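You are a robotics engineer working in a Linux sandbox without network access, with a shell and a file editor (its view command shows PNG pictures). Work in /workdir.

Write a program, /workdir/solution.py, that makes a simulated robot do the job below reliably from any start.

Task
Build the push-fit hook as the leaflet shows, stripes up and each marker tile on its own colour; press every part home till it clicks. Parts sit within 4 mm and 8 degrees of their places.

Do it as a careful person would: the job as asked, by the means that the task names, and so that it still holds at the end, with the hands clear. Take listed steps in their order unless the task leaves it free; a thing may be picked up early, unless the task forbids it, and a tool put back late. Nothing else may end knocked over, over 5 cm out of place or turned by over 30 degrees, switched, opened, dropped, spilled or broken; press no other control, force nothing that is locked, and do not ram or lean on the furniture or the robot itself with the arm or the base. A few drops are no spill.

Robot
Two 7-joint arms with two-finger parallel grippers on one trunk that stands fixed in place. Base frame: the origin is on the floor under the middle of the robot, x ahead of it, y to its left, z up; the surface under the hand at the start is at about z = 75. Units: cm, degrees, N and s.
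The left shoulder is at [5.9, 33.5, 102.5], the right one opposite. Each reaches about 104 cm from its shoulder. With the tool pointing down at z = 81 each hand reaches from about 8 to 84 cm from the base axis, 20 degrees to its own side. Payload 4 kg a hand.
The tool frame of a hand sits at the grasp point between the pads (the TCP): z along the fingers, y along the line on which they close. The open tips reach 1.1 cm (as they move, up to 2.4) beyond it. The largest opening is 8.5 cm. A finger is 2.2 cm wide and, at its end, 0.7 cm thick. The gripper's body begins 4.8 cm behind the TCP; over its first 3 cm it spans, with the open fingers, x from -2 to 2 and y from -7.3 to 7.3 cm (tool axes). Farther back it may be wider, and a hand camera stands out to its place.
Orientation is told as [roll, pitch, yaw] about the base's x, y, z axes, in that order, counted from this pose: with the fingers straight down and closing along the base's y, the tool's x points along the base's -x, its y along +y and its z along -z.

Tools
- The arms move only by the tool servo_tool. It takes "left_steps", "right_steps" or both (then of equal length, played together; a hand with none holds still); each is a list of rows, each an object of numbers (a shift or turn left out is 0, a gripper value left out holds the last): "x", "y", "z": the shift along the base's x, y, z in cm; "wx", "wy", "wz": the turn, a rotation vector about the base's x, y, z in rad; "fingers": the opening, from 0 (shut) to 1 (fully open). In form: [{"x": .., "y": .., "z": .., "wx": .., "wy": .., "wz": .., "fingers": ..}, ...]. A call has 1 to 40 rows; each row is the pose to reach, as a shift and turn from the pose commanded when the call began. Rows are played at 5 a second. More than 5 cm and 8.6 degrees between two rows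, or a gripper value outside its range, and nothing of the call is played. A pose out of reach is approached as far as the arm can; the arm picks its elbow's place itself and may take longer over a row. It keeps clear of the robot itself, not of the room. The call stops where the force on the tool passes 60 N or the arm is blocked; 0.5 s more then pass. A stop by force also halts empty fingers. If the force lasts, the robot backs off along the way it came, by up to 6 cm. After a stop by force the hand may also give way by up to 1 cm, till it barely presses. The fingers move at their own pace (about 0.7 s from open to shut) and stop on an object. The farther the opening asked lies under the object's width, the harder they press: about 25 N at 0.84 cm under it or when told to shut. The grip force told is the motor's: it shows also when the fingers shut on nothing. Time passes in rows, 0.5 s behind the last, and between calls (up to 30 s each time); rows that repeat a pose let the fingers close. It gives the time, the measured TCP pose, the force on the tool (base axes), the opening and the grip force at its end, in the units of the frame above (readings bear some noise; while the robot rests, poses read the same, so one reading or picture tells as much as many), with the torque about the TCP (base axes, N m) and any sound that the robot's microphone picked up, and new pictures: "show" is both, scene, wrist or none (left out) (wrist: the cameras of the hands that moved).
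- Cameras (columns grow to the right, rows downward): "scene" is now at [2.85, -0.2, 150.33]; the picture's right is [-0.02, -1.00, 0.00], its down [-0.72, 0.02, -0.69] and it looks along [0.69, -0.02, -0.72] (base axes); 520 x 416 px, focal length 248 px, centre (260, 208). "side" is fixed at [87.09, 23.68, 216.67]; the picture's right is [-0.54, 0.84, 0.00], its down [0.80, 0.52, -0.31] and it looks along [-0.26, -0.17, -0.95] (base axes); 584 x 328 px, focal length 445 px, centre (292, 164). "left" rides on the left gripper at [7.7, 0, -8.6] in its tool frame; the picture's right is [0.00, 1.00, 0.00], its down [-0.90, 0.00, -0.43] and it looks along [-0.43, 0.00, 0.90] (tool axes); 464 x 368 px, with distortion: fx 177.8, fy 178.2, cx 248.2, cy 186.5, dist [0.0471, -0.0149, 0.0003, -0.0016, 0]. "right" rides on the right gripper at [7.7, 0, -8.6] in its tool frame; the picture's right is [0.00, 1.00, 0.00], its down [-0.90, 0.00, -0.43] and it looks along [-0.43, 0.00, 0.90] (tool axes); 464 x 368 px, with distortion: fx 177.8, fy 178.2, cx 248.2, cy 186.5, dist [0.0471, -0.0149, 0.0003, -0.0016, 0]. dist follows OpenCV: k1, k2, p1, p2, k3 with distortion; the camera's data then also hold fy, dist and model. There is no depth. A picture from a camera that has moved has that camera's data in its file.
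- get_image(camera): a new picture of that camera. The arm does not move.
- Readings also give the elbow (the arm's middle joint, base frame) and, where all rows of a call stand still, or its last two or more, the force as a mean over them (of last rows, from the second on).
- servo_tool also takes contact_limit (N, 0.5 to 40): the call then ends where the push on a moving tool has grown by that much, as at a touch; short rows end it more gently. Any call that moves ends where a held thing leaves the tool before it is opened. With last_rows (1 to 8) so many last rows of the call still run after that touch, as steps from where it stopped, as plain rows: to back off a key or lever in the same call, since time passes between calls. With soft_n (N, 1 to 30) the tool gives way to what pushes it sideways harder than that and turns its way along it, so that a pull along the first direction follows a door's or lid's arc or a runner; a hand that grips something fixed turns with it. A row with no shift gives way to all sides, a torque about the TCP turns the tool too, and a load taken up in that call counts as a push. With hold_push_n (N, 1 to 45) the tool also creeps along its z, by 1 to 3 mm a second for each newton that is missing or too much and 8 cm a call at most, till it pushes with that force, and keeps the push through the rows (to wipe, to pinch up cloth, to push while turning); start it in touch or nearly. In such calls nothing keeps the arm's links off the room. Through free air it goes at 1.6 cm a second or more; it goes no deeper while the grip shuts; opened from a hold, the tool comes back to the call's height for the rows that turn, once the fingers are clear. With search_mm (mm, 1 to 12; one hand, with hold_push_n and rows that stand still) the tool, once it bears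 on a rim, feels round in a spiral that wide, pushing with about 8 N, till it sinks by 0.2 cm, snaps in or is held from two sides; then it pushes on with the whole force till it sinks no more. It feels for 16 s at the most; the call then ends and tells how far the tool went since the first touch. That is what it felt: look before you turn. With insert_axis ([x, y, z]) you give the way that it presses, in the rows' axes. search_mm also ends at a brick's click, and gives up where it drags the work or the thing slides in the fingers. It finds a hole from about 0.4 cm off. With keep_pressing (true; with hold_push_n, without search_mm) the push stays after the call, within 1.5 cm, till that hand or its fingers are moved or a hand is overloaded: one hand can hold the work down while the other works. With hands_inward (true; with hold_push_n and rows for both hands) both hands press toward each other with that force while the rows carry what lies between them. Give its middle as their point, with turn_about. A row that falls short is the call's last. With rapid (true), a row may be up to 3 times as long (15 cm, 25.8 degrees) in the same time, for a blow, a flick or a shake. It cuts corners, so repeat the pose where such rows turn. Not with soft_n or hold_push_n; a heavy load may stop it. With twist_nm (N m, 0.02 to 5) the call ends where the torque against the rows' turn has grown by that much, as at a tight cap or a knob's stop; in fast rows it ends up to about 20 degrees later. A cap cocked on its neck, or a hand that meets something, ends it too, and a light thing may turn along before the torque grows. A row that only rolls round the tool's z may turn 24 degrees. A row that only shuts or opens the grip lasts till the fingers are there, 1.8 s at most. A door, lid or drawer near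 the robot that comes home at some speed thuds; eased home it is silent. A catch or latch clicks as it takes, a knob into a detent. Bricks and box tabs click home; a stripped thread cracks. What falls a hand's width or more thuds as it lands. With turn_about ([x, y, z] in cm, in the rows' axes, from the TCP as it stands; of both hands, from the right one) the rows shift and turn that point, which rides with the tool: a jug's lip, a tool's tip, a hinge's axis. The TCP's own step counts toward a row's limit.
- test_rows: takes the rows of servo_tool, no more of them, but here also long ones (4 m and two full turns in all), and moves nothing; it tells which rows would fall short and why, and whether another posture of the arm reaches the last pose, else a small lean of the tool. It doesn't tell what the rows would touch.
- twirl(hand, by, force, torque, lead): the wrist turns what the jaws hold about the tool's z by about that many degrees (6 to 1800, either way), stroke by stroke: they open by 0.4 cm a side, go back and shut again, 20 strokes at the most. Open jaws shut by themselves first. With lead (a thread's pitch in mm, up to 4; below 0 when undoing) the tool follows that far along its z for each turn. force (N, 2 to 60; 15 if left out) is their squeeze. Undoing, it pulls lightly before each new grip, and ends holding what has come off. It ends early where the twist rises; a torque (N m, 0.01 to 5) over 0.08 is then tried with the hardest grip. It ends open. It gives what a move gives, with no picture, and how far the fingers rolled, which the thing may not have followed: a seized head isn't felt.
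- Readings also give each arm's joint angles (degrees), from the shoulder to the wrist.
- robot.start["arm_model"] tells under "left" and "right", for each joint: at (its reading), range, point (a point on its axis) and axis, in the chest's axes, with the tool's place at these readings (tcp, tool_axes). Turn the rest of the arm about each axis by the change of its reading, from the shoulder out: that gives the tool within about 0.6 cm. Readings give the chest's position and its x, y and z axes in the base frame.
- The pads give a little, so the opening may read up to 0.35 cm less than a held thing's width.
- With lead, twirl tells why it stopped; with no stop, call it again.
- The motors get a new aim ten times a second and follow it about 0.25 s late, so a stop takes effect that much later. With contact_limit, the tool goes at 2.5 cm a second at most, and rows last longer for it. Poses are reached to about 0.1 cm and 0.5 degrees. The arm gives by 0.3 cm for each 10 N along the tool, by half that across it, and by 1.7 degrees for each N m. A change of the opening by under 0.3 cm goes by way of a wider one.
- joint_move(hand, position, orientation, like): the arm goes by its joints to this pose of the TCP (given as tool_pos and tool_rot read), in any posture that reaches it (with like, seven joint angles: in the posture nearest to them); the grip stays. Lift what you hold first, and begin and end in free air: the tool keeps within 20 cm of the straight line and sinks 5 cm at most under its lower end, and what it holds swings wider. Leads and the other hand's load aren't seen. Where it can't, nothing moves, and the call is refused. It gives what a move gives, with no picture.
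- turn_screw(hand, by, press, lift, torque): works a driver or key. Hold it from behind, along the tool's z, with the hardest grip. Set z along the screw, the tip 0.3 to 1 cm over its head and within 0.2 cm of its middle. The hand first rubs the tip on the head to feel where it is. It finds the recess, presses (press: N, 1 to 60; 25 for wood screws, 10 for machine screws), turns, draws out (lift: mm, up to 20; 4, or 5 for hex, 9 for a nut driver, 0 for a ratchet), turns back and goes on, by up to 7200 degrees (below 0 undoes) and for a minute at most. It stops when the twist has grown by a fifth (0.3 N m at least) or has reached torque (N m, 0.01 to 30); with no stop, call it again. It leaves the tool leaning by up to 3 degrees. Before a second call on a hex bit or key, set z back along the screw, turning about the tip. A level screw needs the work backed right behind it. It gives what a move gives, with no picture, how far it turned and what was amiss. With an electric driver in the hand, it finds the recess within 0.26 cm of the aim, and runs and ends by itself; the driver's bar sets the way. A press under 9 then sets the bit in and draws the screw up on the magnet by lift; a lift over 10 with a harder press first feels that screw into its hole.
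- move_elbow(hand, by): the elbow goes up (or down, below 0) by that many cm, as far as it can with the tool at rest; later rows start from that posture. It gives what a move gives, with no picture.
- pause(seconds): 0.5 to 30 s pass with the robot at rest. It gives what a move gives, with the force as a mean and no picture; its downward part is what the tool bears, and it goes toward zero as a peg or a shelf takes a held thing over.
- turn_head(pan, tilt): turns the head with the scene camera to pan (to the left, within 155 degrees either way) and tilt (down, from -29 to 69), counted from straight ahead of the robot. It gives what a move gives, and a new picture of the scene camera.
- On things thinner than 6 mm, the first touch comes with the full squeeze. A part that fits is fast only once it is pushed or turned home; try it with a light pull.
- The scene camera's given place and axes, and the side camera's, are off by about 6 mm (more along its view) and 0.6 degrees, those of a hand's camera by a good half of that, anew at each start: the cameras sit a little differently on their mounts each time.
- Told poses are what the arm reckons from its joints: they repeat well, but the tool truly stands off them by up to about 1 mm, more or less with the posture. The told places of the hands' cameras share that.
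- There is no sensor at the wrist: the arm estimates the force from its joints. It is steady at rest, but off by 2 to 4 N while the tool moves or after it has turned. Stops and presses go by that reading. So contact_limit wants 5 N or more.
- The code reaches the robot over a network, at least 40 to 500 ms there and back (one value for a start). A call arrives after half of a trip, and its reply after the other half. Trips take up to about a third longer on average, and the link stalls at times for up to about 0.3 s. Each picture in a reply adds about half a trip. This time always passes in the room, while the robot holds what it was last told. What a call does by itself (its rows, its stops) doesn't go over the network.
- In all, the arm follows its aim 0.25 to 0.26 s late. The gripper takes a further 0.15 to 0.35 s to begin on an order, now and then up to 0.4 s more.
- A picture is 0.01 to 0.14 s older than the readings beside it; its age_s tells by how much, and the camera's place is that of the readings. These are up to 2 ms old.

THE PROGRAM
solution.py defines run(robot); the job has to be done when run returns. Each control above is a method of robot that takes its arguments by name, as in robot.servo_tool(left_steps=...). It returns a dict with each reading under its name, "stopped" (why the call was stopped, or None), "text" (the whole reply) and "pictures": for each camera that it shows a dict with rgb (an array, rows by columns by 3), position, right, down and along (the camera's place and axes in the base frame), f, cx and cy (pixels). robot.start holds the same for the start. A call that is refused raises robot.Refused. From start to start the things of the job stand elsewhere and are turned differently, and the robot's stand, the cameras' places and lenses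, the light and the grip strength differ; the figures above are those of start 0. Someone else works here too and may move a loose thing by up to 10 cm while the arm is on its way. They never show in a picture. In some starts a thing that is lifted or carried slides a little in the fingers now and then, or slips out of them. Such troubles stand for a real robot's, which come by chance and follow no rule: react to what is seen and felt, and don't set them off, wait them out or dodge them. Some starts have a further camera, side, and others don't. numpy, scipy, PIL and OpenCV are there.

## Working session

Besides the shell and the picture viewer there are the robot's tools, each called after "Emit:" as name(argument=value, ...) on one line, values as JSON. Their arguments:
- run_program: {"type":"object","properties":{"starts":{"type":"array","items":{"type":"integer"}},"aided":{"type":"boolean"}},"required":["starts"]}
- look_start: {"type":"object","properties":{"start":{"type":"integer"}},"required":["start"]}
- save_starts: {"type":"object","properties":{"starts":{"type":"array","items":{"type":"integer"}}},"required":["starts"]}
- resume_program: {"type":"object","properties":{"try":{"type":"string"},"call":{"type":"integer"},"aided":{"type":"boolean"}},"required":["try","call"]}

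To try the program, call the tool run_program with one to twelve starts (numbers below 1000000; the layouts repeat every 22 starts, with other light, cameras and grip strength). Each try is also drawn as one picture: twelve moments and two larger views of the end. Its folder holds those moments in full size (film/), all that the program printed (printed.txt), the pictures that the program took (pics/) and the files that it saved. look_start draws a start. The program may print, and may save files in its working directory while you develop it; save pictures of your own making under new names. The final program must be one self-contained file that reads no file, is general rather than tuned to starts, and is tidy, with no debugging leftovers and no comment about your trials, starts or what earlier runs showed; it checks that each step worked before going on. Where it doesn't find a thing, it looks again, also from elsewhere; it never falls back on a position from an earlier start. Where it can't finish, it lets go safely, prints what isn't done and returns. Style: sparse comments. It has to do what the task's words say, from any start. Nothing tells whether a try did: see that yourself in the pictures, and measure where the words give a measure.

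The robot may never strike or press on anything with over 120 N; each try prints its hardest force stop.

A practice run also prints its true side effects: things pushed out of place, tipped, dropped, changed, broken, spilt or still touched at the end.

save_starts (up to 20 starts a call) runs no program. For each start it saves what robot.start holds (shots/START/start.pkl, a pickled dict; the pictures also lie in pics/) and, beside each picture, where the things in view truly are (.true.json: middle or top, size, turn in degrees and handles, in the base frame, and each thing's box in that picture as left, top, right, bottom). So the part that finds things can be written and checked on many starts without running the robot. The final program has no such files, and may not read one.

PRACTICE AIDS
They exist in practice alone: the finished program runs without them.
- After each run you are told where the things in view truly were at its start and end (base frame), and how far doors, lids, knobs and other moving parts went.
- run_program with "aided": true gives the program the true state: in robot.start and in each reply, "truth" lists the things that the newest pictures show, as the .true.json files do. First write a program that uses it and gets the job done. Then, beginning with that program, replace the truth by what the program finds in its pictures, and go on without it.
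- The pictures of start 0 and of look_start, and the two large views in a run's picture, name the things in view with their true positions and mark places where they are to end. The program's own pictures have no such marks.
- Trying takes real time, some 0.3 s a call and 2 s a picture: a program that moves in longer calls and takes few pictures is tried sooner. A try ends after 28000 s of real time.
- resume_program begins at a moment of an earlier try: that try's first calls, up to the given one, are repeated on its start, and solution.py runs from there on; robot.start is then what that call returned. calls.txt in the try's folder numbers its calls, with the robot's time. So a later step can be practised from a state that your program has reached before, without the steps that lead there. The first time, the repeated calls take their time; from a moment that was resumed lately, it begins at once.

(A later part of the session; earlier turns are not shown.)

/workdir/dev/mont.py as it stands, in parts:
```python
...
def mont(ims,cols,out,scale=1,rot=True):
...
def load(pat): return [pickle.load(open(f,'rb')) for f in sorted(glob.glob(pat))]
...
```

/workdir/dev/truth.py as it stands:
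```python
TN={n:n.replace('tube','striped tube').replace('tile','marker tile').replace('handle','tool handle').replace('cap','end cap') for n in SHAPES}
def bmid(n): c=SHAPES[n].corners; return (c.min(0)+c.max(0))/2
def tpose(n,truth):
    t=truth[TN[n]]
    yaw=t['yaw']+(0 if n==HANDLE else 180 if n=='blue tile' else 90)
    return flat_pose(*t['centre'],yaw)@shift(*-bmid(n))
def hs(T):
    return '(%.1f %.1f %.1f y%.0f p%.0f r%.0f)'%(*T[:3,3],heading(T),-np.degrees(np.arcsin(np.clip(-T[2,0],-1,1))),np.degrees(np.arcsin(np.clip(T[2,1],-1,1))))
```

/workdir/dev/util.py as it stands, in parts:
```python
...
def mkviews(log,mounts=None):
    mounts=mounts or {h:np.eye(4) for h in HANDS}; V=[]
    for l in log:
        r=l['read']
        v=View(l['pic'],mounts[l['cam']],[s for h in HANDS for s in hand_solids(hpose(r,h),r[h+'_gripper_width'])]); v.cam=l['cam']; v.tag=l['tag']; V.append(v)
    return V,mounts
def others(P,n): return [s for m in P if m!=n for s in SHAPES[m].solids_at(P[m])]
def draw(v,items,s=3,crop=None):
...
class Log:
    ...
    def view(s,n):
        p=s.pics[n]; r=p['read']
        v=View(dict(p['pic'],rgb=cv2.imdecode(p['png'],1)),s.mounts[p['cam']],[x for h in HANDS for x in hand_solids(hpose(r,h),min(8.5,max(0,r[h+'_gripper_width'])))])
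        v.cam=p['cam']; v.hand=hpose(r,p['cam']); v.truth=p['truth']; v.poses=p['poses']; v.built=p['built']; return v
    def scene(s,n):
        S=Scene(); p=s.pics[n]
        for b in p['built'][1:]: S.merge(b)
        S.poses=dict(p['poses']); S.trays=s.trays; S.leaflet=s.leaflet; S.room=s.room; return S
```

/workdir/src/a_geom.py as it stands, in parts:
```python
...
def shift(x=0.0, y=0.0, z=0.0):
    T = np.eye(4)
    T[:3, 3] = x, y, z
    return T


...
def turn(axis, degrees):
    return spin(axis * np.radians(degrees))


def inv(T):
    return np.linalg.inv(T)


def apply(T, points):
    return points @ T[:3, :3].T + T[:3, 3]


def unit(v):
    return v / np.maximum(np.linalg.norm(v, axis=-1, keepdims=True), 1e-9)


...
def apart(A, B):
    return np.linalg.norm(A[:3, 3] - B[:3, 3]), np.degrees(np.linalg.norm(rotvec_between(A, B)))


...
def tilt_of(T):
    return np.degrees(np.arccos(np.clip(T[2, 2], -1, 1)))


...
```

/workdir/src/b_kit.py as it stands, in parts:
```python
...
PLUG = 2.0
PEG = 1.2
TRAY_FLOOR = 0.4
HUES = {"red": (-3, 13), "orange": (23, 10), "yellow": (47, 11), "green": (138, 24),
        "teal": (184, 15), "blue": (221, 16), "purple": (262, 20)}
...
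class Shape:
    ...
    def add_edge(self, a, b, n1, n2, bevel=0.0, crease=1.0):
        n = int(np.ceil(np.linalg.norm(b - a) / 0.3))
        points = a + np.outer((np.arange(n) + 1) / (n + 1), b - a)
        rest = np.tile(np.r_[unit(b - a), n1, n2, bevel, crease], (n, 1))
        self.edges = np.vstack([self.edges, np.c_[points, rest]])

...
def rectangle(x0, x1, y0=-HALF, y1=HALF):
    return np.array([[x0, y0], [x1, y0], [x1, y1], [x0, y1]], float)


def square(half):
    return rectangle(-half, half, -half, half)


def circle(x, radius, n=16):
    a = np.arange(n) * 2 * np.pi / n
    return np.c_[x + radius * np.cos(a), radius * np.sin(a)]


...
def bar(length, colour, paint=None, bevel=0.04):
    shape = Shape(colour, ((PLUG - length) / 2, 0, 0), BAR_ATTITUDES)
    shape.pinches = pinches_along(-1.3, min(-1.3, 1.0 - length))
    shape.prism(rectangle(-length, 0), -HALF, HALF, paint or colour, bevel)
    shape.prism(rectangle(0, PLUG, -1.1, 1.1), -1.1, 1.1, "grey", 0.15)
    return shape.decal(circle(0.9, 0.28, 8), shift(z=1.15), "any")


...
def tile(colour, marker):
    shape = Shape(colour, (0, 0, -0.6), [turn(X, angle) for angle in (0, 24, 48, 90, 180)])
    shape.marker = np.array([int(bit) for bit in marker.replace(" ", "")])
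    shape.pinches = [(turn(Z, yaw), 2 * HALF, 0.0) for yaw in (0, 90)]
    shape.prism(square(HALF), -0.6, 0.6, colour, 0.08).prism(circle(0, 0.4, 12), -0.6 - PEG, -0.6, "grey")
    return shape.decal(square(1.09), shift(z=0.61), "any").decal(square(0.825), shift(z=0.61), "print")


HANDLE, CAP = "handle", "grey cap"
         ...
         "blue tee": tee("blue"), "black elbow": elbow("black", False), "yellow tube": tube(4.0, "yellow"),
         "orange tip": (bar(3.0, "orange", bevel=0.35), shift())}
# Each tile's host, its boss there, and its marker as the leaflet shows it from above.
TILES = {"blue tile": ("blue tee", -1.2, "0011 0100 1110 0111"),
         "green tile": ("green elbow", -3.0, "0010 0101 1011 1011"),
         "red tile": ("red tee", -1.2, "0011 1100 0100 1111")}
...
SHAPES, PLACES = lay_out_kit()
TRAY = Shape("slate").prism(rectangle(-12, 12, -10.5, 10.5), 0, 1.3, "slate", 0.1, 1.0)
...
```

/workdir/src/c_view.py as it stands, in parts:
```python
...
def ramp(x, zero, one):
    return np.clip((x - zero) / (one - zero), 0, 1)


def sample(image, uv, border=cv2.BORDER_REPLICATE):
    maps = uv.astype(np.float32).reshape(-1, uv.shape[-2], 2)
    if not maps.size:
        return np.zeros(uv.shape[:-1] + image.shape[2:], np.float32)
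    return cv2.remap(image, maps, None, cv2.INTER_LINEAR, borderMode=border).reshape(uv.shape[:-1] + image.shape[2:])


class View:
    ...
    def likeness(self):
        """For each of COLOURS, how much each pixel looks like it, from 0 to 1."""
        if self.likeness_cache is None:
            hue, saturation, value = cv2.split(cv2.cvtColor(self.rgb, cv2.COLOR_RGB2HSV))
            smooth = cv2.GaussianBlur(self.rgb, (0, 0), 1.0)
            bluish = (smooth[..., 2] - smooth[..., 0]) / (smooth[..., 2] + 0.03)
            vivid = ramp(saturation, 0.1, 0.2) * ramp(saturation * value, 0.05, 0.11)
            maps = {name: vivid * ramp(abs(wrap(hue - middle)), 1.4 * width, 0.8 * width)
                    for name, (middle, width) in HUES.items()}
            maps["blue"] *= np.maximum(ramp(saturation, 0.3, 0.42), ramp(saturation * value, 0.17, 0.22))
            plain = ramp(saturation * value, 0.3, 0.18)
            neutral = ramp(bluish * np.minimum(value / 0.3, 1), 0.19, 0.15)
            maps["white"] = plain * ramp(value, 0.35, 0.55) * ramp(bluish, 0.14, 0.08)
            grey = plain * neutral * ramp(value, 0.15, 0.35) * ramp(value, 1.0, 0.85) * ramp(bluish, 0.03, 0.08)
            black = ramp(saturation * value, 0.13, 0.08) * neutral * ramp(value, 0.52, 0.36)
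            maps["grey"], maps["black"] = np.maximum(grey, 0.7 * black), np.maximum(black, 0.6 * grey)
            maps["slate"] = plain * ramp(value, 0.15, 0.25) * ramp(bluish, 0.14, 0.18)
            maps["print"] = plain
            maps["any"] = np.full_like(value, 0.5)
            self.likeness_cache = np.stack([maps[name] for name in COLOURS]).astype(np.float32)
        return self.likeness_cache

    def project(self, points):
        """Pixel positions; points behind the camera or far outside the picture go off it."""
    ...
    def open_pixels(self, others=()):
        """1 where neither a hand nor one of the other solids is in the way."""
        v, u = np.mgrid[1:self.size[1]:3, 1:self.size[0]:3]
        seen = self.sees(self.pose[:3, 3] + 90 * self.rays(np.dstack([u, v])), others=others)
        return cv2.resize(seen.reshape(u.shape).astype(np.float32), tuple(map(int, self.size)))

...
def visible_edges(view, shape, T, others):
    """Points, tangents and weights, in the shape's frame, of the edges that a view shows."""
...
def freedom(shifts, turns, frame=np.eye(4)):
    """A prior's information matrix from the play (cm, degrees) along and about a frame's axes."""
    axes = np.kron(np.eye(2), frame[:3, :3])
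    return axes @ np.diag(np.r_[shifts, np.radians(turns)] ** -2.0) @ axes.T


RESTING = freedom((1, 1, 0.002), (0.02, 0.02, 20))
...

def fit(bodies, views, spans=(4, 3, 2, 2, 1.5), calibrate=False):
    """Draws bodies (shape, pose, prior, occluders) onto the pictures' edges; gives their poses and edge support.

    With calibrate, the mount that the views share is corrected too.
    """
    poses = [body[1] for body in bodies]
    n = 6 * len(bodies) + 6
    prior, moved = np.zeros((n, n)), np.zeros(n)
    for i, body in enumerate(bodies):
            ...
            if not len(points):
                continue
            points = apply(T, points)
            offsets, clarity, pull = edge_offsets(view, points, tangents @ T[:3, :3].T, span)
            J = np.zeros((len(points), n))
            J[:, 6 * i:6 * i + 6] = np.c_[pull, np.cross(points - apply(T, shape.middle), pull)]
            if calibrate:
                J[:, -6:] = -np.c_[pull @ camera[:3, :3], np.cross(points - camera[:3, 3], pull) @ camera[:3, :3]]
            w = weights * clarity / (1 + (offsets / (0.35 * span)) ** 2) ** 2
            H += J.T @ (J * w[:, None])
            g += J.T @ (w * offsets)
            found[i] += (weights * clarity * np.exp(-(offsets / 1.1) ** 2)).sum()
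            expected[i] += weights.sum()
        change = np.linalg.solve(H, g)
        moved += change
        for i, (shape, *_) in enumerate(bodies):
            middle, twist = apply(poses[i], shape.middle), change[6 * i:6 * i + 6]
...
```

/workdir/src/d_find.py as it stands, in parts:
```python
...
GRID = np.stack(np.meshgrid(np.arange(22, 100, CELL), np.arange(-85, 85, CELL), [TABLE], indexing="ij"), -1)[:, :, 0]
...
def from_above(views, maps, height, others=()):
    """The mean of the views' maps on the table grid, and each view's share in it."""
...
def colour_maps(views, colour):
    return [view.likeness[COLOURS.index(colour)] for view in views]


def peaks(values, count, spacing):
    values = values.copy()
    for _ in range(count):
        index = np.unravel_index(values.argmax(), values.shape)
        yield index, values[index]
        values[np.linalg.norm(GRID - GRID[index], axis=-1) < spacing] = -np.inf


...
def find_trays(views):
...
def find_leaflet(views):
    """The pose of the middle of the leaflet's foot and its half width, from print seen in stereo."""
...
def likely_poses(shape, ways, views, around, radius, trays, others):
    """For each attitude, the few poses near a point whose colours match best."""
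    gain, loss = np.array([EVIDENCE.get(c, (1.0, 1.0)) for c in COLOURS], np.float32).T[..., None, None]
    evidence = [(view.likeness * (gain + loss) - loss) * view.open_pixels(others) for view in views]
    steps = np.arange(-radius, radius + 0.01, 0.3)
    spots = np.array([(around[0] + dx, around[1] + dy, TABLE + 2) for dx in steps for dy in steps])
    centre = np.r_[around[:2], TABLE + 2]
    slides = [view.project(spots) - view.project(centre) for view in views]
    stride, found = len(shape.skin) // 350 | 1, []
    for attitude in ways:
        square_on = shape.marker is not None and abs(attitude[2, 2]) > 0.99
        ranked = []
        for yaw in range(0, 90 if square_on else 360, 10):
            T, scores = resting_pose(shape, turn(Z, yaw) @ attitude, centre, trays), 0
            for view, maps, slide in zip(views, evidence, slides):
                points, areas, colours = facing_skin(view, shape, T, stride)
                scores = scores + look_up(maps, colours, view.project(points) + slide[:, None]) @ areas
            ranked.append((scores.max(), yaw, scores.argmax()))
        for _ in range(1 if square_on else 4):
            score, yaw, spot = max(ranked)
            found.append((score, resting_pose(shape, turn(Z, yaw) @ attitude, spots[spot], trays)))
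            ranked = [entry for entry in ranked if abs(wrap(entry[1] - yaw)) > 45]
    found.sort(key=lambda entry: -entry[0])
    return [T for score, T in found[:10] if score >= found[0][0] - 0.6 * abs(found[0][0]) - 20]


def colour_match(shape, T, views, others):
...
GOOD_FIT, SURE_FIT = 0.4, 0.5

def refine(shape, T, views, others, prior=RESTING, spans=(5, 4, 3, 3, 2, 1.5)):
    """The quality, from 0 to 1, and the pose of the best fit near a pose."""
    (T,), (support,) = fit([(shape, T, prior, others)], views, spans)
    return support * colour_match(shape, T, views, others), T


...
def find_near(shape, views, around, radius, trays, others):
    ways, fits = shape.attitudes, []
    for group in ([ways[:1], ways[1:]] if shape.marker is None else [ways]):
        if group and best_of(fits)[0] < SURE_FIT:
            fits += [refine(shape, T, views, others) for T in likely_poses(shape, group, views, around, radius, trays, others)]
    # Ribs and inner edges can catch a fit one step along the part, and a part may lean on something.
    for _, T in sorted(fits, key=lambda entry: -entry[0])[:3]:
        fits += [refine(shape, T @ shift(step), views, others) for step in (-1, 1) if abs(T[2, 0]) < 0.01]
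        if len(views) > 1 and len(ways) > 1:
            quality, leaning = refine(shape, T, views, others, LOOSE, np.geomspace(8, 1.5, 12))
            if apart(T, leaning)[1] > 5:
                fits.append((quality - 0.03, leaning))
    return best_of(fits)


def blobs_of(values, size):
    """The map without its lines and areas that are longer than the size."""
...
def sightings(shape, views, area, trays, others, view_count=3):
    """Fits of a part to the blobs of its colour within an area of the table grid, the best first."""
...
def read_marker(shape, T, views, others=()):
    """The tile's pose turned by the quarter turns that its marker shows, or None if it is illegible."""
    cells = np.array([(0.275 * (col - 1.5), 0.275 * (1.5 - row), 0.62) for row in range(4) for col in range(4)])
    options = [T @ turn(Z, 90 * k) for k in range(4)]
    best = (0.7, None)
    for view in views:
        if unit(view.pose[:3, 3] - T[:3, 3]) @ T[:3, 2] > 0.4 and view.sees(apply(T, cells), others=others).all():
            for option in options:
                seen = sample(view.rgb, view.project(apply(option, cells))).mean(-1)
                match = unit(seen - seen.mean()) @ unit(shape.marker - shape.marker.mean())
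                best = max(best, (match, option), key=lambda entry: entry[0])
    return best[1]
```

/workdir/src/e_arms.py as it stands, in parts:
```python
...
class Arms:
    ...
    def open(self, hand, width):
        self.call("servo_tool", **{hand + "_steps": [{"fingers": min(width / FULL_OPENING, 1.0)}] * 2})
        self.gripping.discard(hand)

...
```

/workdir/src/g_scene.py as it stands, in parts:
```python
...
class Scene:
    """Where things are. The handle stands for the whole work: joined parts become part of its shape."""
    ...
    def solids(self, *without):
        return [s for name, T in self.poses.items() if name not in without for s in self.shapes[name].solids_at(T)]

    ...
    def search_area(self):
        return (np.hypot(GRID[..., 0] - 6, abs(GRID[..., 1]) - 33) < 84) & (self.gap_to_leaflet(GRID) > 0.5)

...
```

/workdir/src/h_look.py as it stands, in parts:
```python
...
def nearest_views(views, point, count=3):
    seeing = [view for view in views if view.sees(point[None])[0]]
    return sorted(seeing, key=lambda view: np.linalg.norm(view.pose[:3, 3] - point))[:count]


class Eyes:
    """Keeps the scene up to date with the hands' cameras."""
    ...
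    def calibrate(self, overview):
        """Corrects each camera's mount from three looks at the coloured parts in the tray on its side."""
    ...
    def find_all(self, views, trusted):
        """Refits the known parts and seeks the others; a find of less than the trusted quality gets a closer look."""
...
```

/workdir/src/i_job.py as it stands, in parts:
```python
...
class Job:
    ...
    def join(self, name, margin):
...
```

View /workdir/tmp/a.png

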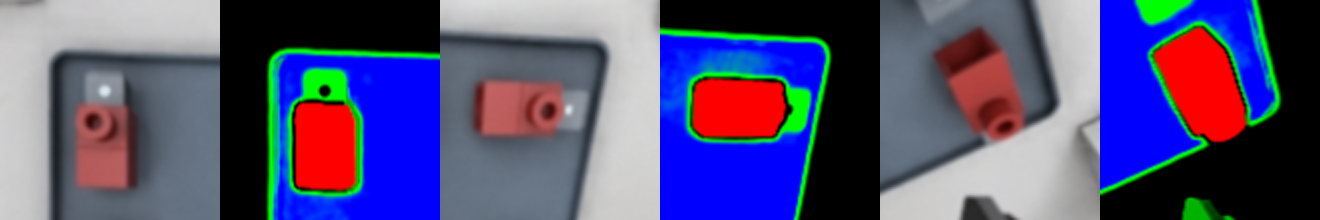

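```bash
cd /workdir && python - <<'E'
s=open('src/c_view.py').read()
s=s.replace("            vivid = ramp(saturation, 0.1, 0.2) * ramp(saturation * value, 0.05, 0.11)\n","""            chroma = saturation * value
            vivid = ramp(saturation, 0.1, 0.2) * ramp(chroma, 0.05, 0.11)
            vivid *= ramp(chroma / (cv2.dilate(chroma, np.ones((5, 5))) + 1e-3), 0.25, 0.5)
""").replace("ramp(saturation * value,","ramp(chroma,")
open('src/c_view.py','w').write(s)
s=open('src/d_find.py').read()
s=s.replace("evidence = [(view.likeness * (gain + loss) - loss) * view.open_pixels(others) for view in views]",
"evidence = [(ndimage.uniform_filter(view.likeness, (1, 3, 3)) * (gain + loss) - loss) * view.open_pixels(others)\n                for view in views]")
s=s.replace("""        fits += [refine(shape, T @ shift(step), views, others) for step in (-1, 1) if abs(T[2, 0]) < 0.01]
""","""        middle = apply(T, shape.middle)
        seeds = [shift(*middle) @ turn(Z, angle) @ shift(*-middle) @ T for angle in (-7, 7)]
        seeds += [T @ shift(step) for step in (-1, 1) if abs(T[2, 0]) < 0.01]
        fits += [refine(shape, seed, views, others) for seed in seeds]
""").replace("catch a fit one step along the part,","catch a fit one step off,")
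s+='''

def with_marker_cells(shape):
    """A copy of a tile with the edges between its marker's cells, which show from close by."""
    shape, cells = copy.copy(shape), np.pad(shape.marker.reshape(4, 4), 1)
    for row, col in itertools.product(range(5), repeat=2):
        corner = np.array([MARKER_CELL * (col - 2), MARKER_CELL * (2 - row), 0.61])
        for neighbour, along in ((cells[row, col + 1], Y), (cells[row + 1, col], -X)):
            if neighbour != cells[row, col]:
                shape.add_edge(corner, corner + MARKER_CELL * along, Z, Z)
    return shape


def slid_poses(shape, hand, held, view, count=4):
    """The poses that fit a picture's edges best, of those that a part can slide to between the pads."""
    dx, dy = (cv2.Sobel(np.sqrt(view.rgb), -1, *order, scale=1 / 8) for order in ((1, 0), (0, 1)))
    tensor = np.dstack([(dx * dx).sum(-1), 2 * (dx * dy).sum(-1), (dy * dy).sum(-1)])
    tensor /= cv2.dilate(tensor[..., 0] + tensor[..., 2], np.ones((5, 5)))[..., None] + 1e-4
    slides = np.array([(x, 0, z) for x in np.arange(-1.5, 1.51, 0.1) for z in np.arange(-1.0, 2.01, 0.1)])
    found = []
    for angle in range(-32, 33, 4):
        T = hand @ shift(z=1.5) @ turn(Y, angle) @ shift(z=-1.5) @ held
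        points, tangents, weights = visible_edges(view, shape, T, ())
        points = apply(T, points)
        u, v = unit(view.project(points + 0.01 * tangents @ T[:3, :3].T) - view.project(points)).T
        seen = sample(tensor, view.project(points + (slides @ hand[:3, :3].T)[:, None]))
        scores = (seen * np.c_[v * v, -u * v, u * u]).sum(-1) @ weights / (weights.sum() + 3)
        scores -= 0.02 * np.linalg.norm(slides, axis=1) + 0.001 * abs(angle)
        found.append((scores.max(), shift(*hand[:3, :3] @ slides[scores.argmax()]) @ T))
    return [T for _, T in sorted(found, key=lambda entry: -entry[0])[:count]]
'''
s=s.replace("0.275 * (col - 1.5), 0.275 * (1.5 - row)","MARKER_CELL * (col - 1.5), MARKER_CELL * (1.5 - row)").replace("\n\n\n\n","\n\n\n")
open('src/d_find.py','w').write(s)
s=open('src/b_kit.py').read()
s=s.replace("PEG = 1.2\n","PEG = 1.2\nMARKER_CELL = 0.275\n").replace("square(0.825)","square(3 * MARKER_CELL)")
open('src/b_kit.py','w').write(s)
E
cat > dev/t3.py <<'E'
from util import *
class FA:
    def __init__(s,m): s.mounts=m
for f in sorted(glob.glob('runs/00[67]*/log.pkl'))[int(sys.argv[1])::2]:
    log=pickle.load(open(f,'rb')); V,mounts=mkviews(log); truth=log[7]['truth']|log[13]['truth']; t0=time.time()
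    S=Scene(); E=Eyes(FA(mounts),S); E.tour=lambda st:V[8:14]; ins=[]; E.inspect=lambda n,a:ins.append(n)
    S.leaflet=find_leaflet(V[:8]); E.calibrate(V[:8]); n1=len(S.poses)
    S.trays=[refine(TRAY,T,V[:14],S.solids())[1] for T in find_trays(V[:14])]; E.find_all(V[:14],SURE_FIT)
    e={n:np.linalg.norm(apply(T,bmid(n))-truth[TN[n]]['centre']) for n,T in S.poses.items()}
    print(f[5:16],n1,'inspect',ins,'bad',{n:round(float(x),2) for n,x in e.items() if x>.22},'mean %.3f'%np.mean(list(e.values())),'%.0fs'%(time.time()-t0))
E
cat > dev/t8.py <<'E'
from util import *
l=Log('008_start0')
for n,tag,(name,T) in l.fits:
    if tag!='in hand': continue
    v=l.view(n); sh=SHAPES[name]; sh=with_marker_cells(sh) if name in TILES else sh
    Tt=tpose(name,v.truth); held=inv(v.hand)@Tt; held[1,3]=(inv(v.hand)@T)[1,3]; t0=time.time()
    pr=freedom((0.5, 0.3, 0.5), (0.3, 15, 0.3), v.hand)
    P=slid_poses(sh,v.hand,shift(.33,0,-.44)@held,v); F=[fit([(sh,U,pr,())],[v],(2.5,2,1.5,1.5)) for U in P]
    print(n,name[:9],' | '.join('%.2f %s %.0f'%(q[0],(apply(U[0],sh.middle)-apply(Tt,sh.middle))@v.hand[:3,:3],tilt_of(U[0])) for U,q in (F[0],max(F,key=lambda f:f[1][0]))),'%.1f'%(time.time()-t0))
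E
export OMP_NUM_THREADS=1; (python dev/t3.py 0 > tmp/o0.txt &  python dev/t3.py 1 > tmp/o1.txt; wait); cat tmp/o0.txt tmp/o1.txt; python dev/t8.py | sed 's/  */ /g'
```

```text
006_start15 8 inspect [] bad {} mean 0.074 15s
007_start1/ 8 inspect [] bad {} mean 0.082 16s
007_start12 8 inspect [] bad {} mean 0.098 15s
007_start17 8 inspect [] bad {'red tee': 0.93} mean 0.168 17s
007_start4/ 8 inspect [] bad {} mean 0.096 15s
007_start9/ 8 inspect [] bad {} mean 0.087 15s
006_start3/ 8 inspect ['red tee', 'red tee', 'red tee'] bad {'blue tile': 0.22} mean 0.130 25s
007_start11 8 inspect [] bad {'grey cap': 17.13} mean 1.341 20s
007_start14 8 inspect [] bad {} mean 0.089 13s
007_start21 8 inspect ['green tile'] bad {'handle': 0.5} mean 0.120 15s
007_start5/ 8 inspect [] bad {'handle': 2.22} mean 0.265 16s
46 green til 0.87 [-0.15 0. 0.09] 1 | 0.88 [-0.16 -0. 0.1 ] 1 0.2
70 red tile 0.85 [-0.21 0.01 0.11] 0 | 0.85 [-0.21 0.01 0.11] 0 0.2
83 handle 0.91 [-0.01 0.05 0.01] 0 | 0.91 [-0.01 0.05 0.01] 0 0.3
97 orange tu 0.78 [-0.25 0.1 0.15] 1 | 0.79 [-0.19 0.1 0.2 ] 3 0.3
165 red tee 0.58 [-0.06 0.01 -0.05] 1 | 0.58 [-0.07 0. -0.06] 1 0.3
200 purple tu 0.76 [-0.07 0.05 0.01] 1 | 0.76 [-0.07 0.05 0.01] 1 0.3
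234 green elb 0.63 [-0.07 -0.05 0.09] 0 | 0.63 [-0.07 -0.05 0.09] 0 0.3
269 teal tube 0.70 [-0.02 0.12 0.22] 4 | 0.73 [-0.03 0.12 0.1 ] 1 0.3
303 blue tee 0.53 [-0.01 -0.03 0. ] 0 | 0.53 [-0.01 -0.03 0. ] 0 0.3
335 black elb 0.71 [-0.22 0.04 0.24] 4 | 0.71 [-0.22 0.04 0.24] 4 0.1
369 yellow tu 0.68 [-0.05 -0.05 0.09] 0 | 0.68 [-0.05 -0.05 0.09] 0 0.2
404 orange ti 0.69 [-0.31 -0.03 0.47] 1 | 0.69 [-0.31 -0.03 0.47] 1 0.2
440 grey cap 0.64 [-0.41 -0.08 0.55] 5 | 0.64 [-0.41 -0.08 0.55] 5 0.2
484 blue tile 0.86 [-0.16 0. 0.05] 1 | 0.86 [-0.17 0.01 0.06] 1 0.2
486 blue tile 0.87 [-0.15 0.03 0.13] 1 | 0.88 [-0.15 0.03 0.14] 1 0.2
518 green til 0.84 [-0.08 -0.05 0.08] 0 | 0.84 [-0.08 -0.05 0.08] 0 0.2
520 green til 0.87 [-0.14 -0.02 0.09] 9 | 0.87 [-0.11 -0.02 0.06] 9 0.2
```

```bash
cd /workdir && cat > dev/t8.py <<'E'
from util import *
I=[]
for s,n in (('3','red tee'),('17','red tee'),('11',CAP),('5',HANDLE),('21',HANDLE)):
    f=glob.glob('runs/00[67]_start%s/log.pkl'%s)[0]
    mounts,Q,trays,lf,bt=pickle.load(open('tmp/world_%s.pkl'%s,'rb')); Q[HANDLE]=Q.pop('black handle')
    log=pickle.load(open(f,'rb')); V,_=mkviews(log,mounts); V=V[:14]; sh=SHAPES[n]; o=others(Q,n); T0=tpose(n,log[13]['truth'])
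    S=Scene(); S.leaflet=lf
    val,shares=from_above(V,colour_maps(V,sh.colour),2.9,o); b=blobs_of(val,10.6)*(np.linalg.norm(GRID-apply(T0,sh.middle),axis=-1)<6)
    (i,j),_=next(peaks(b,1,3)); ks=np.argsort(-shares[:,i,j])[:3]; vs=[V[k] for k in ks]; q,U=refine(sh,T0,vs,o); print(s,n,GRID[i,j]-apply(T0,sh.middle),'%.2f cm %.2f'%(q,colour_match(sh,U,vs,o)),hs(U))
    print('  ',[hs(T)+'%.2f'%refine(sh,T,vs,o)[0] for T in likely_poses(sh,sh.attitudes[:1],vs,GRID[i,j],3,trays,o)[:2]],[('%.2f'%q,hs(T)) for q,T in sightings(sh,V,S.search_area(),trays,o)[:2]])
    for v in vs[:2]:
        c=tuple(map(float,v.project(apply(T0,sh.middle)))); I+=[draw(v,[(sh,U,o)],3,(apply(T0,sh.middle),150)),cv2.resize(cv2.getRectSubPix((np.dstack([colour_maps([v],k)[0] for k in(sh.colour,'grey','white')])*255).astype(np.uint8),(100,100),c),(300,300))]
mont(I[:16],4,'tmp/a.png',.8,False)
E
python dev/t8.py
```

```text
3 red tee [-1.  -0.1 -1.8] 0.70 cm 0.90 (64.2 -35.4 76.8 y-0 p0 r-0)
   ['(64.5 -35.1 76.8 y-10 p0 r0)0.26', '(59.5 -35.5 76.8 y180 p0 r0)0.31'] [('0.43', '(64.2 -35.4 76.9 y-12 p-1 r87)'), ('0.43', '(64.2 -35.4 76.9 y-13 p-1 r87)')]
17 red tee [-1.  -0.1 -1.8] 0.81 cm 0.92 (64.2 -35.3 76.8 y0 p-0 r-0)
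   ['(64.2 -35.1 76.8 y-10 p0 r0)0.34', '(59.5 -35.5 76.8 y180 p0 r0)0.36'] [('0.54', '(64.2 -35.3 76.8 y29 p0 r90)')]
11 grey cap [-0.4 -0.3 -1.8] 0.46 cm 0.86 (58.1 40.2 76.8 y3 p0 r0)
   ['(58.2 40.0 76.8 y-0 p0 r0)0.47', '(58.1 40.3 76.8 y170 p0 r0)0.32'] [('0.54', '(70.5 28.1 76.8 y3 p-0 r0)'), ('0.47', '(58.1 40.2 76.8 y6 p0 r0)')]
5 handle [ 1.  -3.4 -1.4] 0.84 cm 0.93 (45.7 -2.1 76.4 y-78 p-0 r0)
   ['(44.0 5.6 76.4 y100 p0 r0)0.53', '(45.5 -2.4 76.4 y-80 p0 r0)0.43'] [('0.53', '(44.0 5.6 76.4 y102 p-0 r-0)')]
21 handle [-3.4  0.1 -1.4] 0.83 cm 0.89 (53.8 -33.1 76.4 y-180 p-0 r-0)
   ['(61.4 -33.0 76.4 y-0 p0 r0)0.37', '(53.5 -33.0 76.4 y180 p0 r0)0.50'] [('0.50', '(53.4 -33.1 76.4 y-180 p0 r-0)')]
```

View /workdir/tmp/a.png

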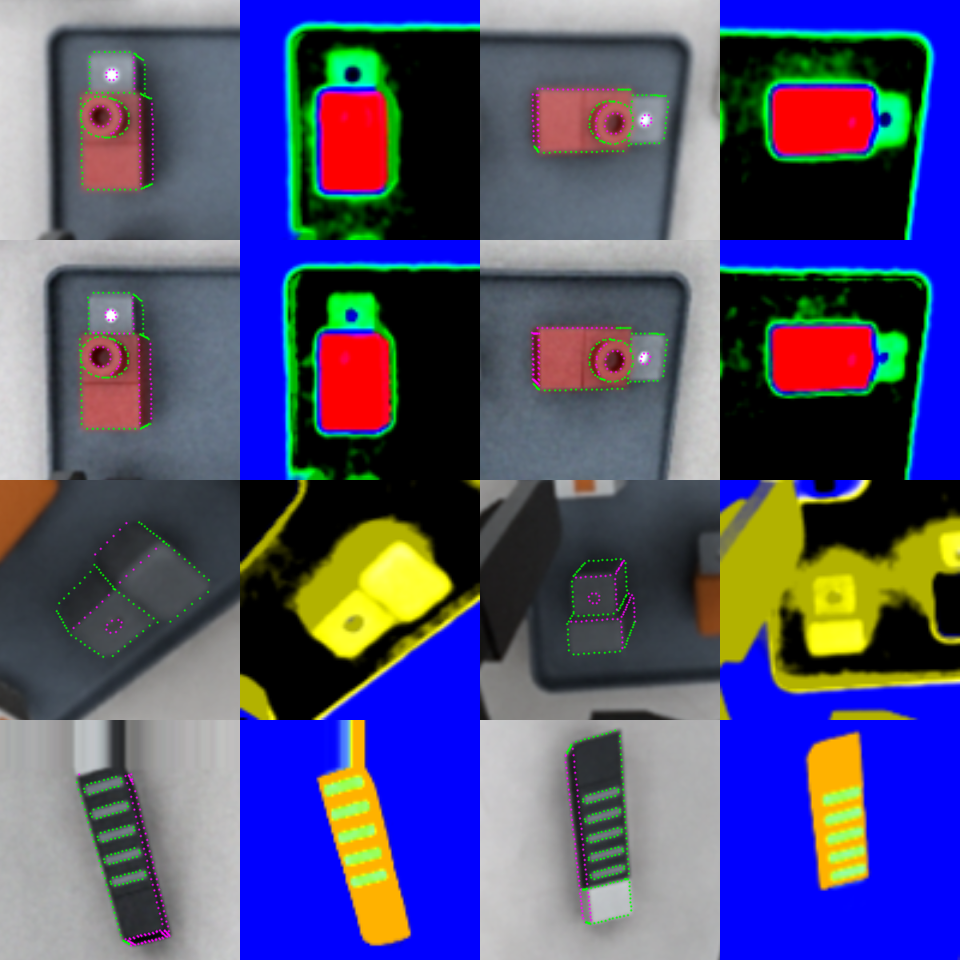

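```bash
cd /workdir && sed -i 's|w = weights \* clarity / (1 + (offsets / (0.35 \* span)) \*\* 2) \*\* 2|w = weights * clarity / (1 + (offsets / KERNEL(span)) ** 2) ** 2|' src/c_view.py && cat > dev/t8.py <<'E'
import util
from util import *
cases=[]; rng=np.random.default_rng(0)
for s in ('3','17','11','5'):
    f=glob.glob('runs/00[67]_start%s/log.pkl'%s)[0]
    mounts,Q,trays,lf,bt=pickle.load(open('tmp/world_%s.pkl'%s,'rb')); Q[HANDLE]=Q.pop('black handle')
    log=pickle.load(open(f,'rb')); V,_=mkviews(log,mounts); V=V[:14]
    for n in Q:
        c=apply(Q[n],SHAPES[n].middle); vs=nearest_views(V,c)
        for k in range(2): cases.append((n,Q[n],shift(*c+np.r_[rng.uniform(-.3,.3,2),0])@turn(Z,rng.choice([-9,9]))@shift(*-c)@Q[n],vs[:1+2*k],others(Q,n)))
K={'a':lambda s:.35*s,'b':lambda s:s-1,'c':lambda s:.7*s-.5,'d':lambda s:s*s/4.3}
for k in sys.argv[1]:
  for sp in ((5,4,3,3,2,1.5),(7,6,5,4,3,2,1.5,1.5),(6,6,5,4,4,3,2,2,1.5)):
    util.KERNEL=K[k]; ok=[apart(refine(SHAPES[n],U,vs,o,RESTING,sp)[1],T) for n,T,U,vs,o in cases]; ok=np.array([d<.2 and a<3 for d,a in ok])
    print(k,sp,ok[::2].mean().round(2),ok[1::2].mean().round(2))
E
export OMP_NUM_THREADS=1; python dev/t8.py ab & python dev/t8.py cd; wait
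```

```text
c (5, 4, 3, 3, 2, 1.5) 0.64 0.73
c (7, 6, 5, 4, 3, 2, 1.5, 1.5) 0.88 0.88
c (6, 6, 5, 4, 4, 3, 2, 2, 1.5) 0.89 0.88
d (5, 4, 3, 3, 2, 1.5) 0.77 0.82
d (7, 6, 5, 4, 3, 2, 1.5, 1.5) 0.91 0.93
d (6, 6, 5, 4, 4, 3, 2, 2, 1.5) 0.91 0.91
a (5, 4, 3, 3, 2, 1.5) 0.43 0.46
a (7, 6, 5, 4, 3, 2, 1.5, 1.5) 0.8 0.84
a (6, 6, 5, 4, 4, 3, 2, 2, 1.5) 0.79 0.84
b (5, 4, 3, 3, 2, 1.5) 0.77 0.82
b (7, 6, 5, 4, 3, 2, 1.5, 1.5) 0.89 0.89
b (6, 6, 5, 4, 4, 3, 2, 2, 1.5) 0.89 0.89
```

```bash
cd /workdir && sed -i 's|(offsets / KERNEL(span))|(4.3 * offsets / span ** 2)|; s|spans=(4, 3, 2, 2, 1.5), calibrate|spans=SPANS, calibrate|' src/c_view.py && sed -i 's|^LOOSE = .*|&\nSPANS = (7, 6, 5, 4, 3, 2, 1.5, 1.5)  # how far edges are sought in each round, in pixels|' src/c_view.py && sed -i 's|spans=(5, 4, 3, 3, 2, 1.5)|spans=SPANS|' src/d_find.py && cat > dev/t8.py <<'E'
import util
from util import *
l=Log('008_start0'); C=[(name,T,l.view(n),l.scene(n).solids(name)) for n,tag,(name,T) in l.fits if tag in('gripped','tracked') and name not in TILES and name!=HANDLE]
src=open('src/b_kit.py').read()
def score(reps,only=None):
    s=src
    for a,b in reps: assert a in s,a; s=s.replace(a,b)
    g=dict(vars(util)); exec(s,g)
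    return round(np.mean([fit([(g['SHAPES'][n],T,RESTING,o)],[v],(3,2,1.5,1.5))[1][0] for n,T,v,o in C if not only or n in only]),3)
P='rectangle(0, PLUG, -1.1, 1.1), -1.1, 1.1, "grey", 0.15'
if sys.argv[1]=='0':
  for h in (1.02,1.06,1.1): print(h,[score([(P,f'rectangle(0, {L}, -{h}, {h}), -{h}, {h}, "grey", {b}')]) for L,b in((2,.05),(2,.15),(2,.25),(1.92,.15),(2.08,.15))])
else:
  print([score([('circle(0.9, 0.28, 8), shift(z=1.15)',f'circle({x}, {r}, 8), shift(z=1.1)')]) for x,r in((.9,.28),(1,.28),(1.1,.28),(1,.22))])
  print([score([('bevel=0.35',f'bevel={b}')],[CAP,'orange tip']) for b in(.15,.25,.35,.45)])
E
export OMP_NUM_THREADS=1; python dev/t8.py 0 | sed 's/np.float64//g' & python dev/t8.py 1| sed 's/np.float64//g'; wait
```

```text
[(0.727), (0.725), (0.719), (0.725)]
[(0.63), (0.687), (0.723), (0.719)]
1.02 [(0.745), (0.745), (0.734), (0.735), (0.735)]
1.06 [(0.74), (0.751), (0.749), (0.754), (0.735)]
1.1 [(0.712), (0.726), (0.738), (0.736), (0.716)]
```

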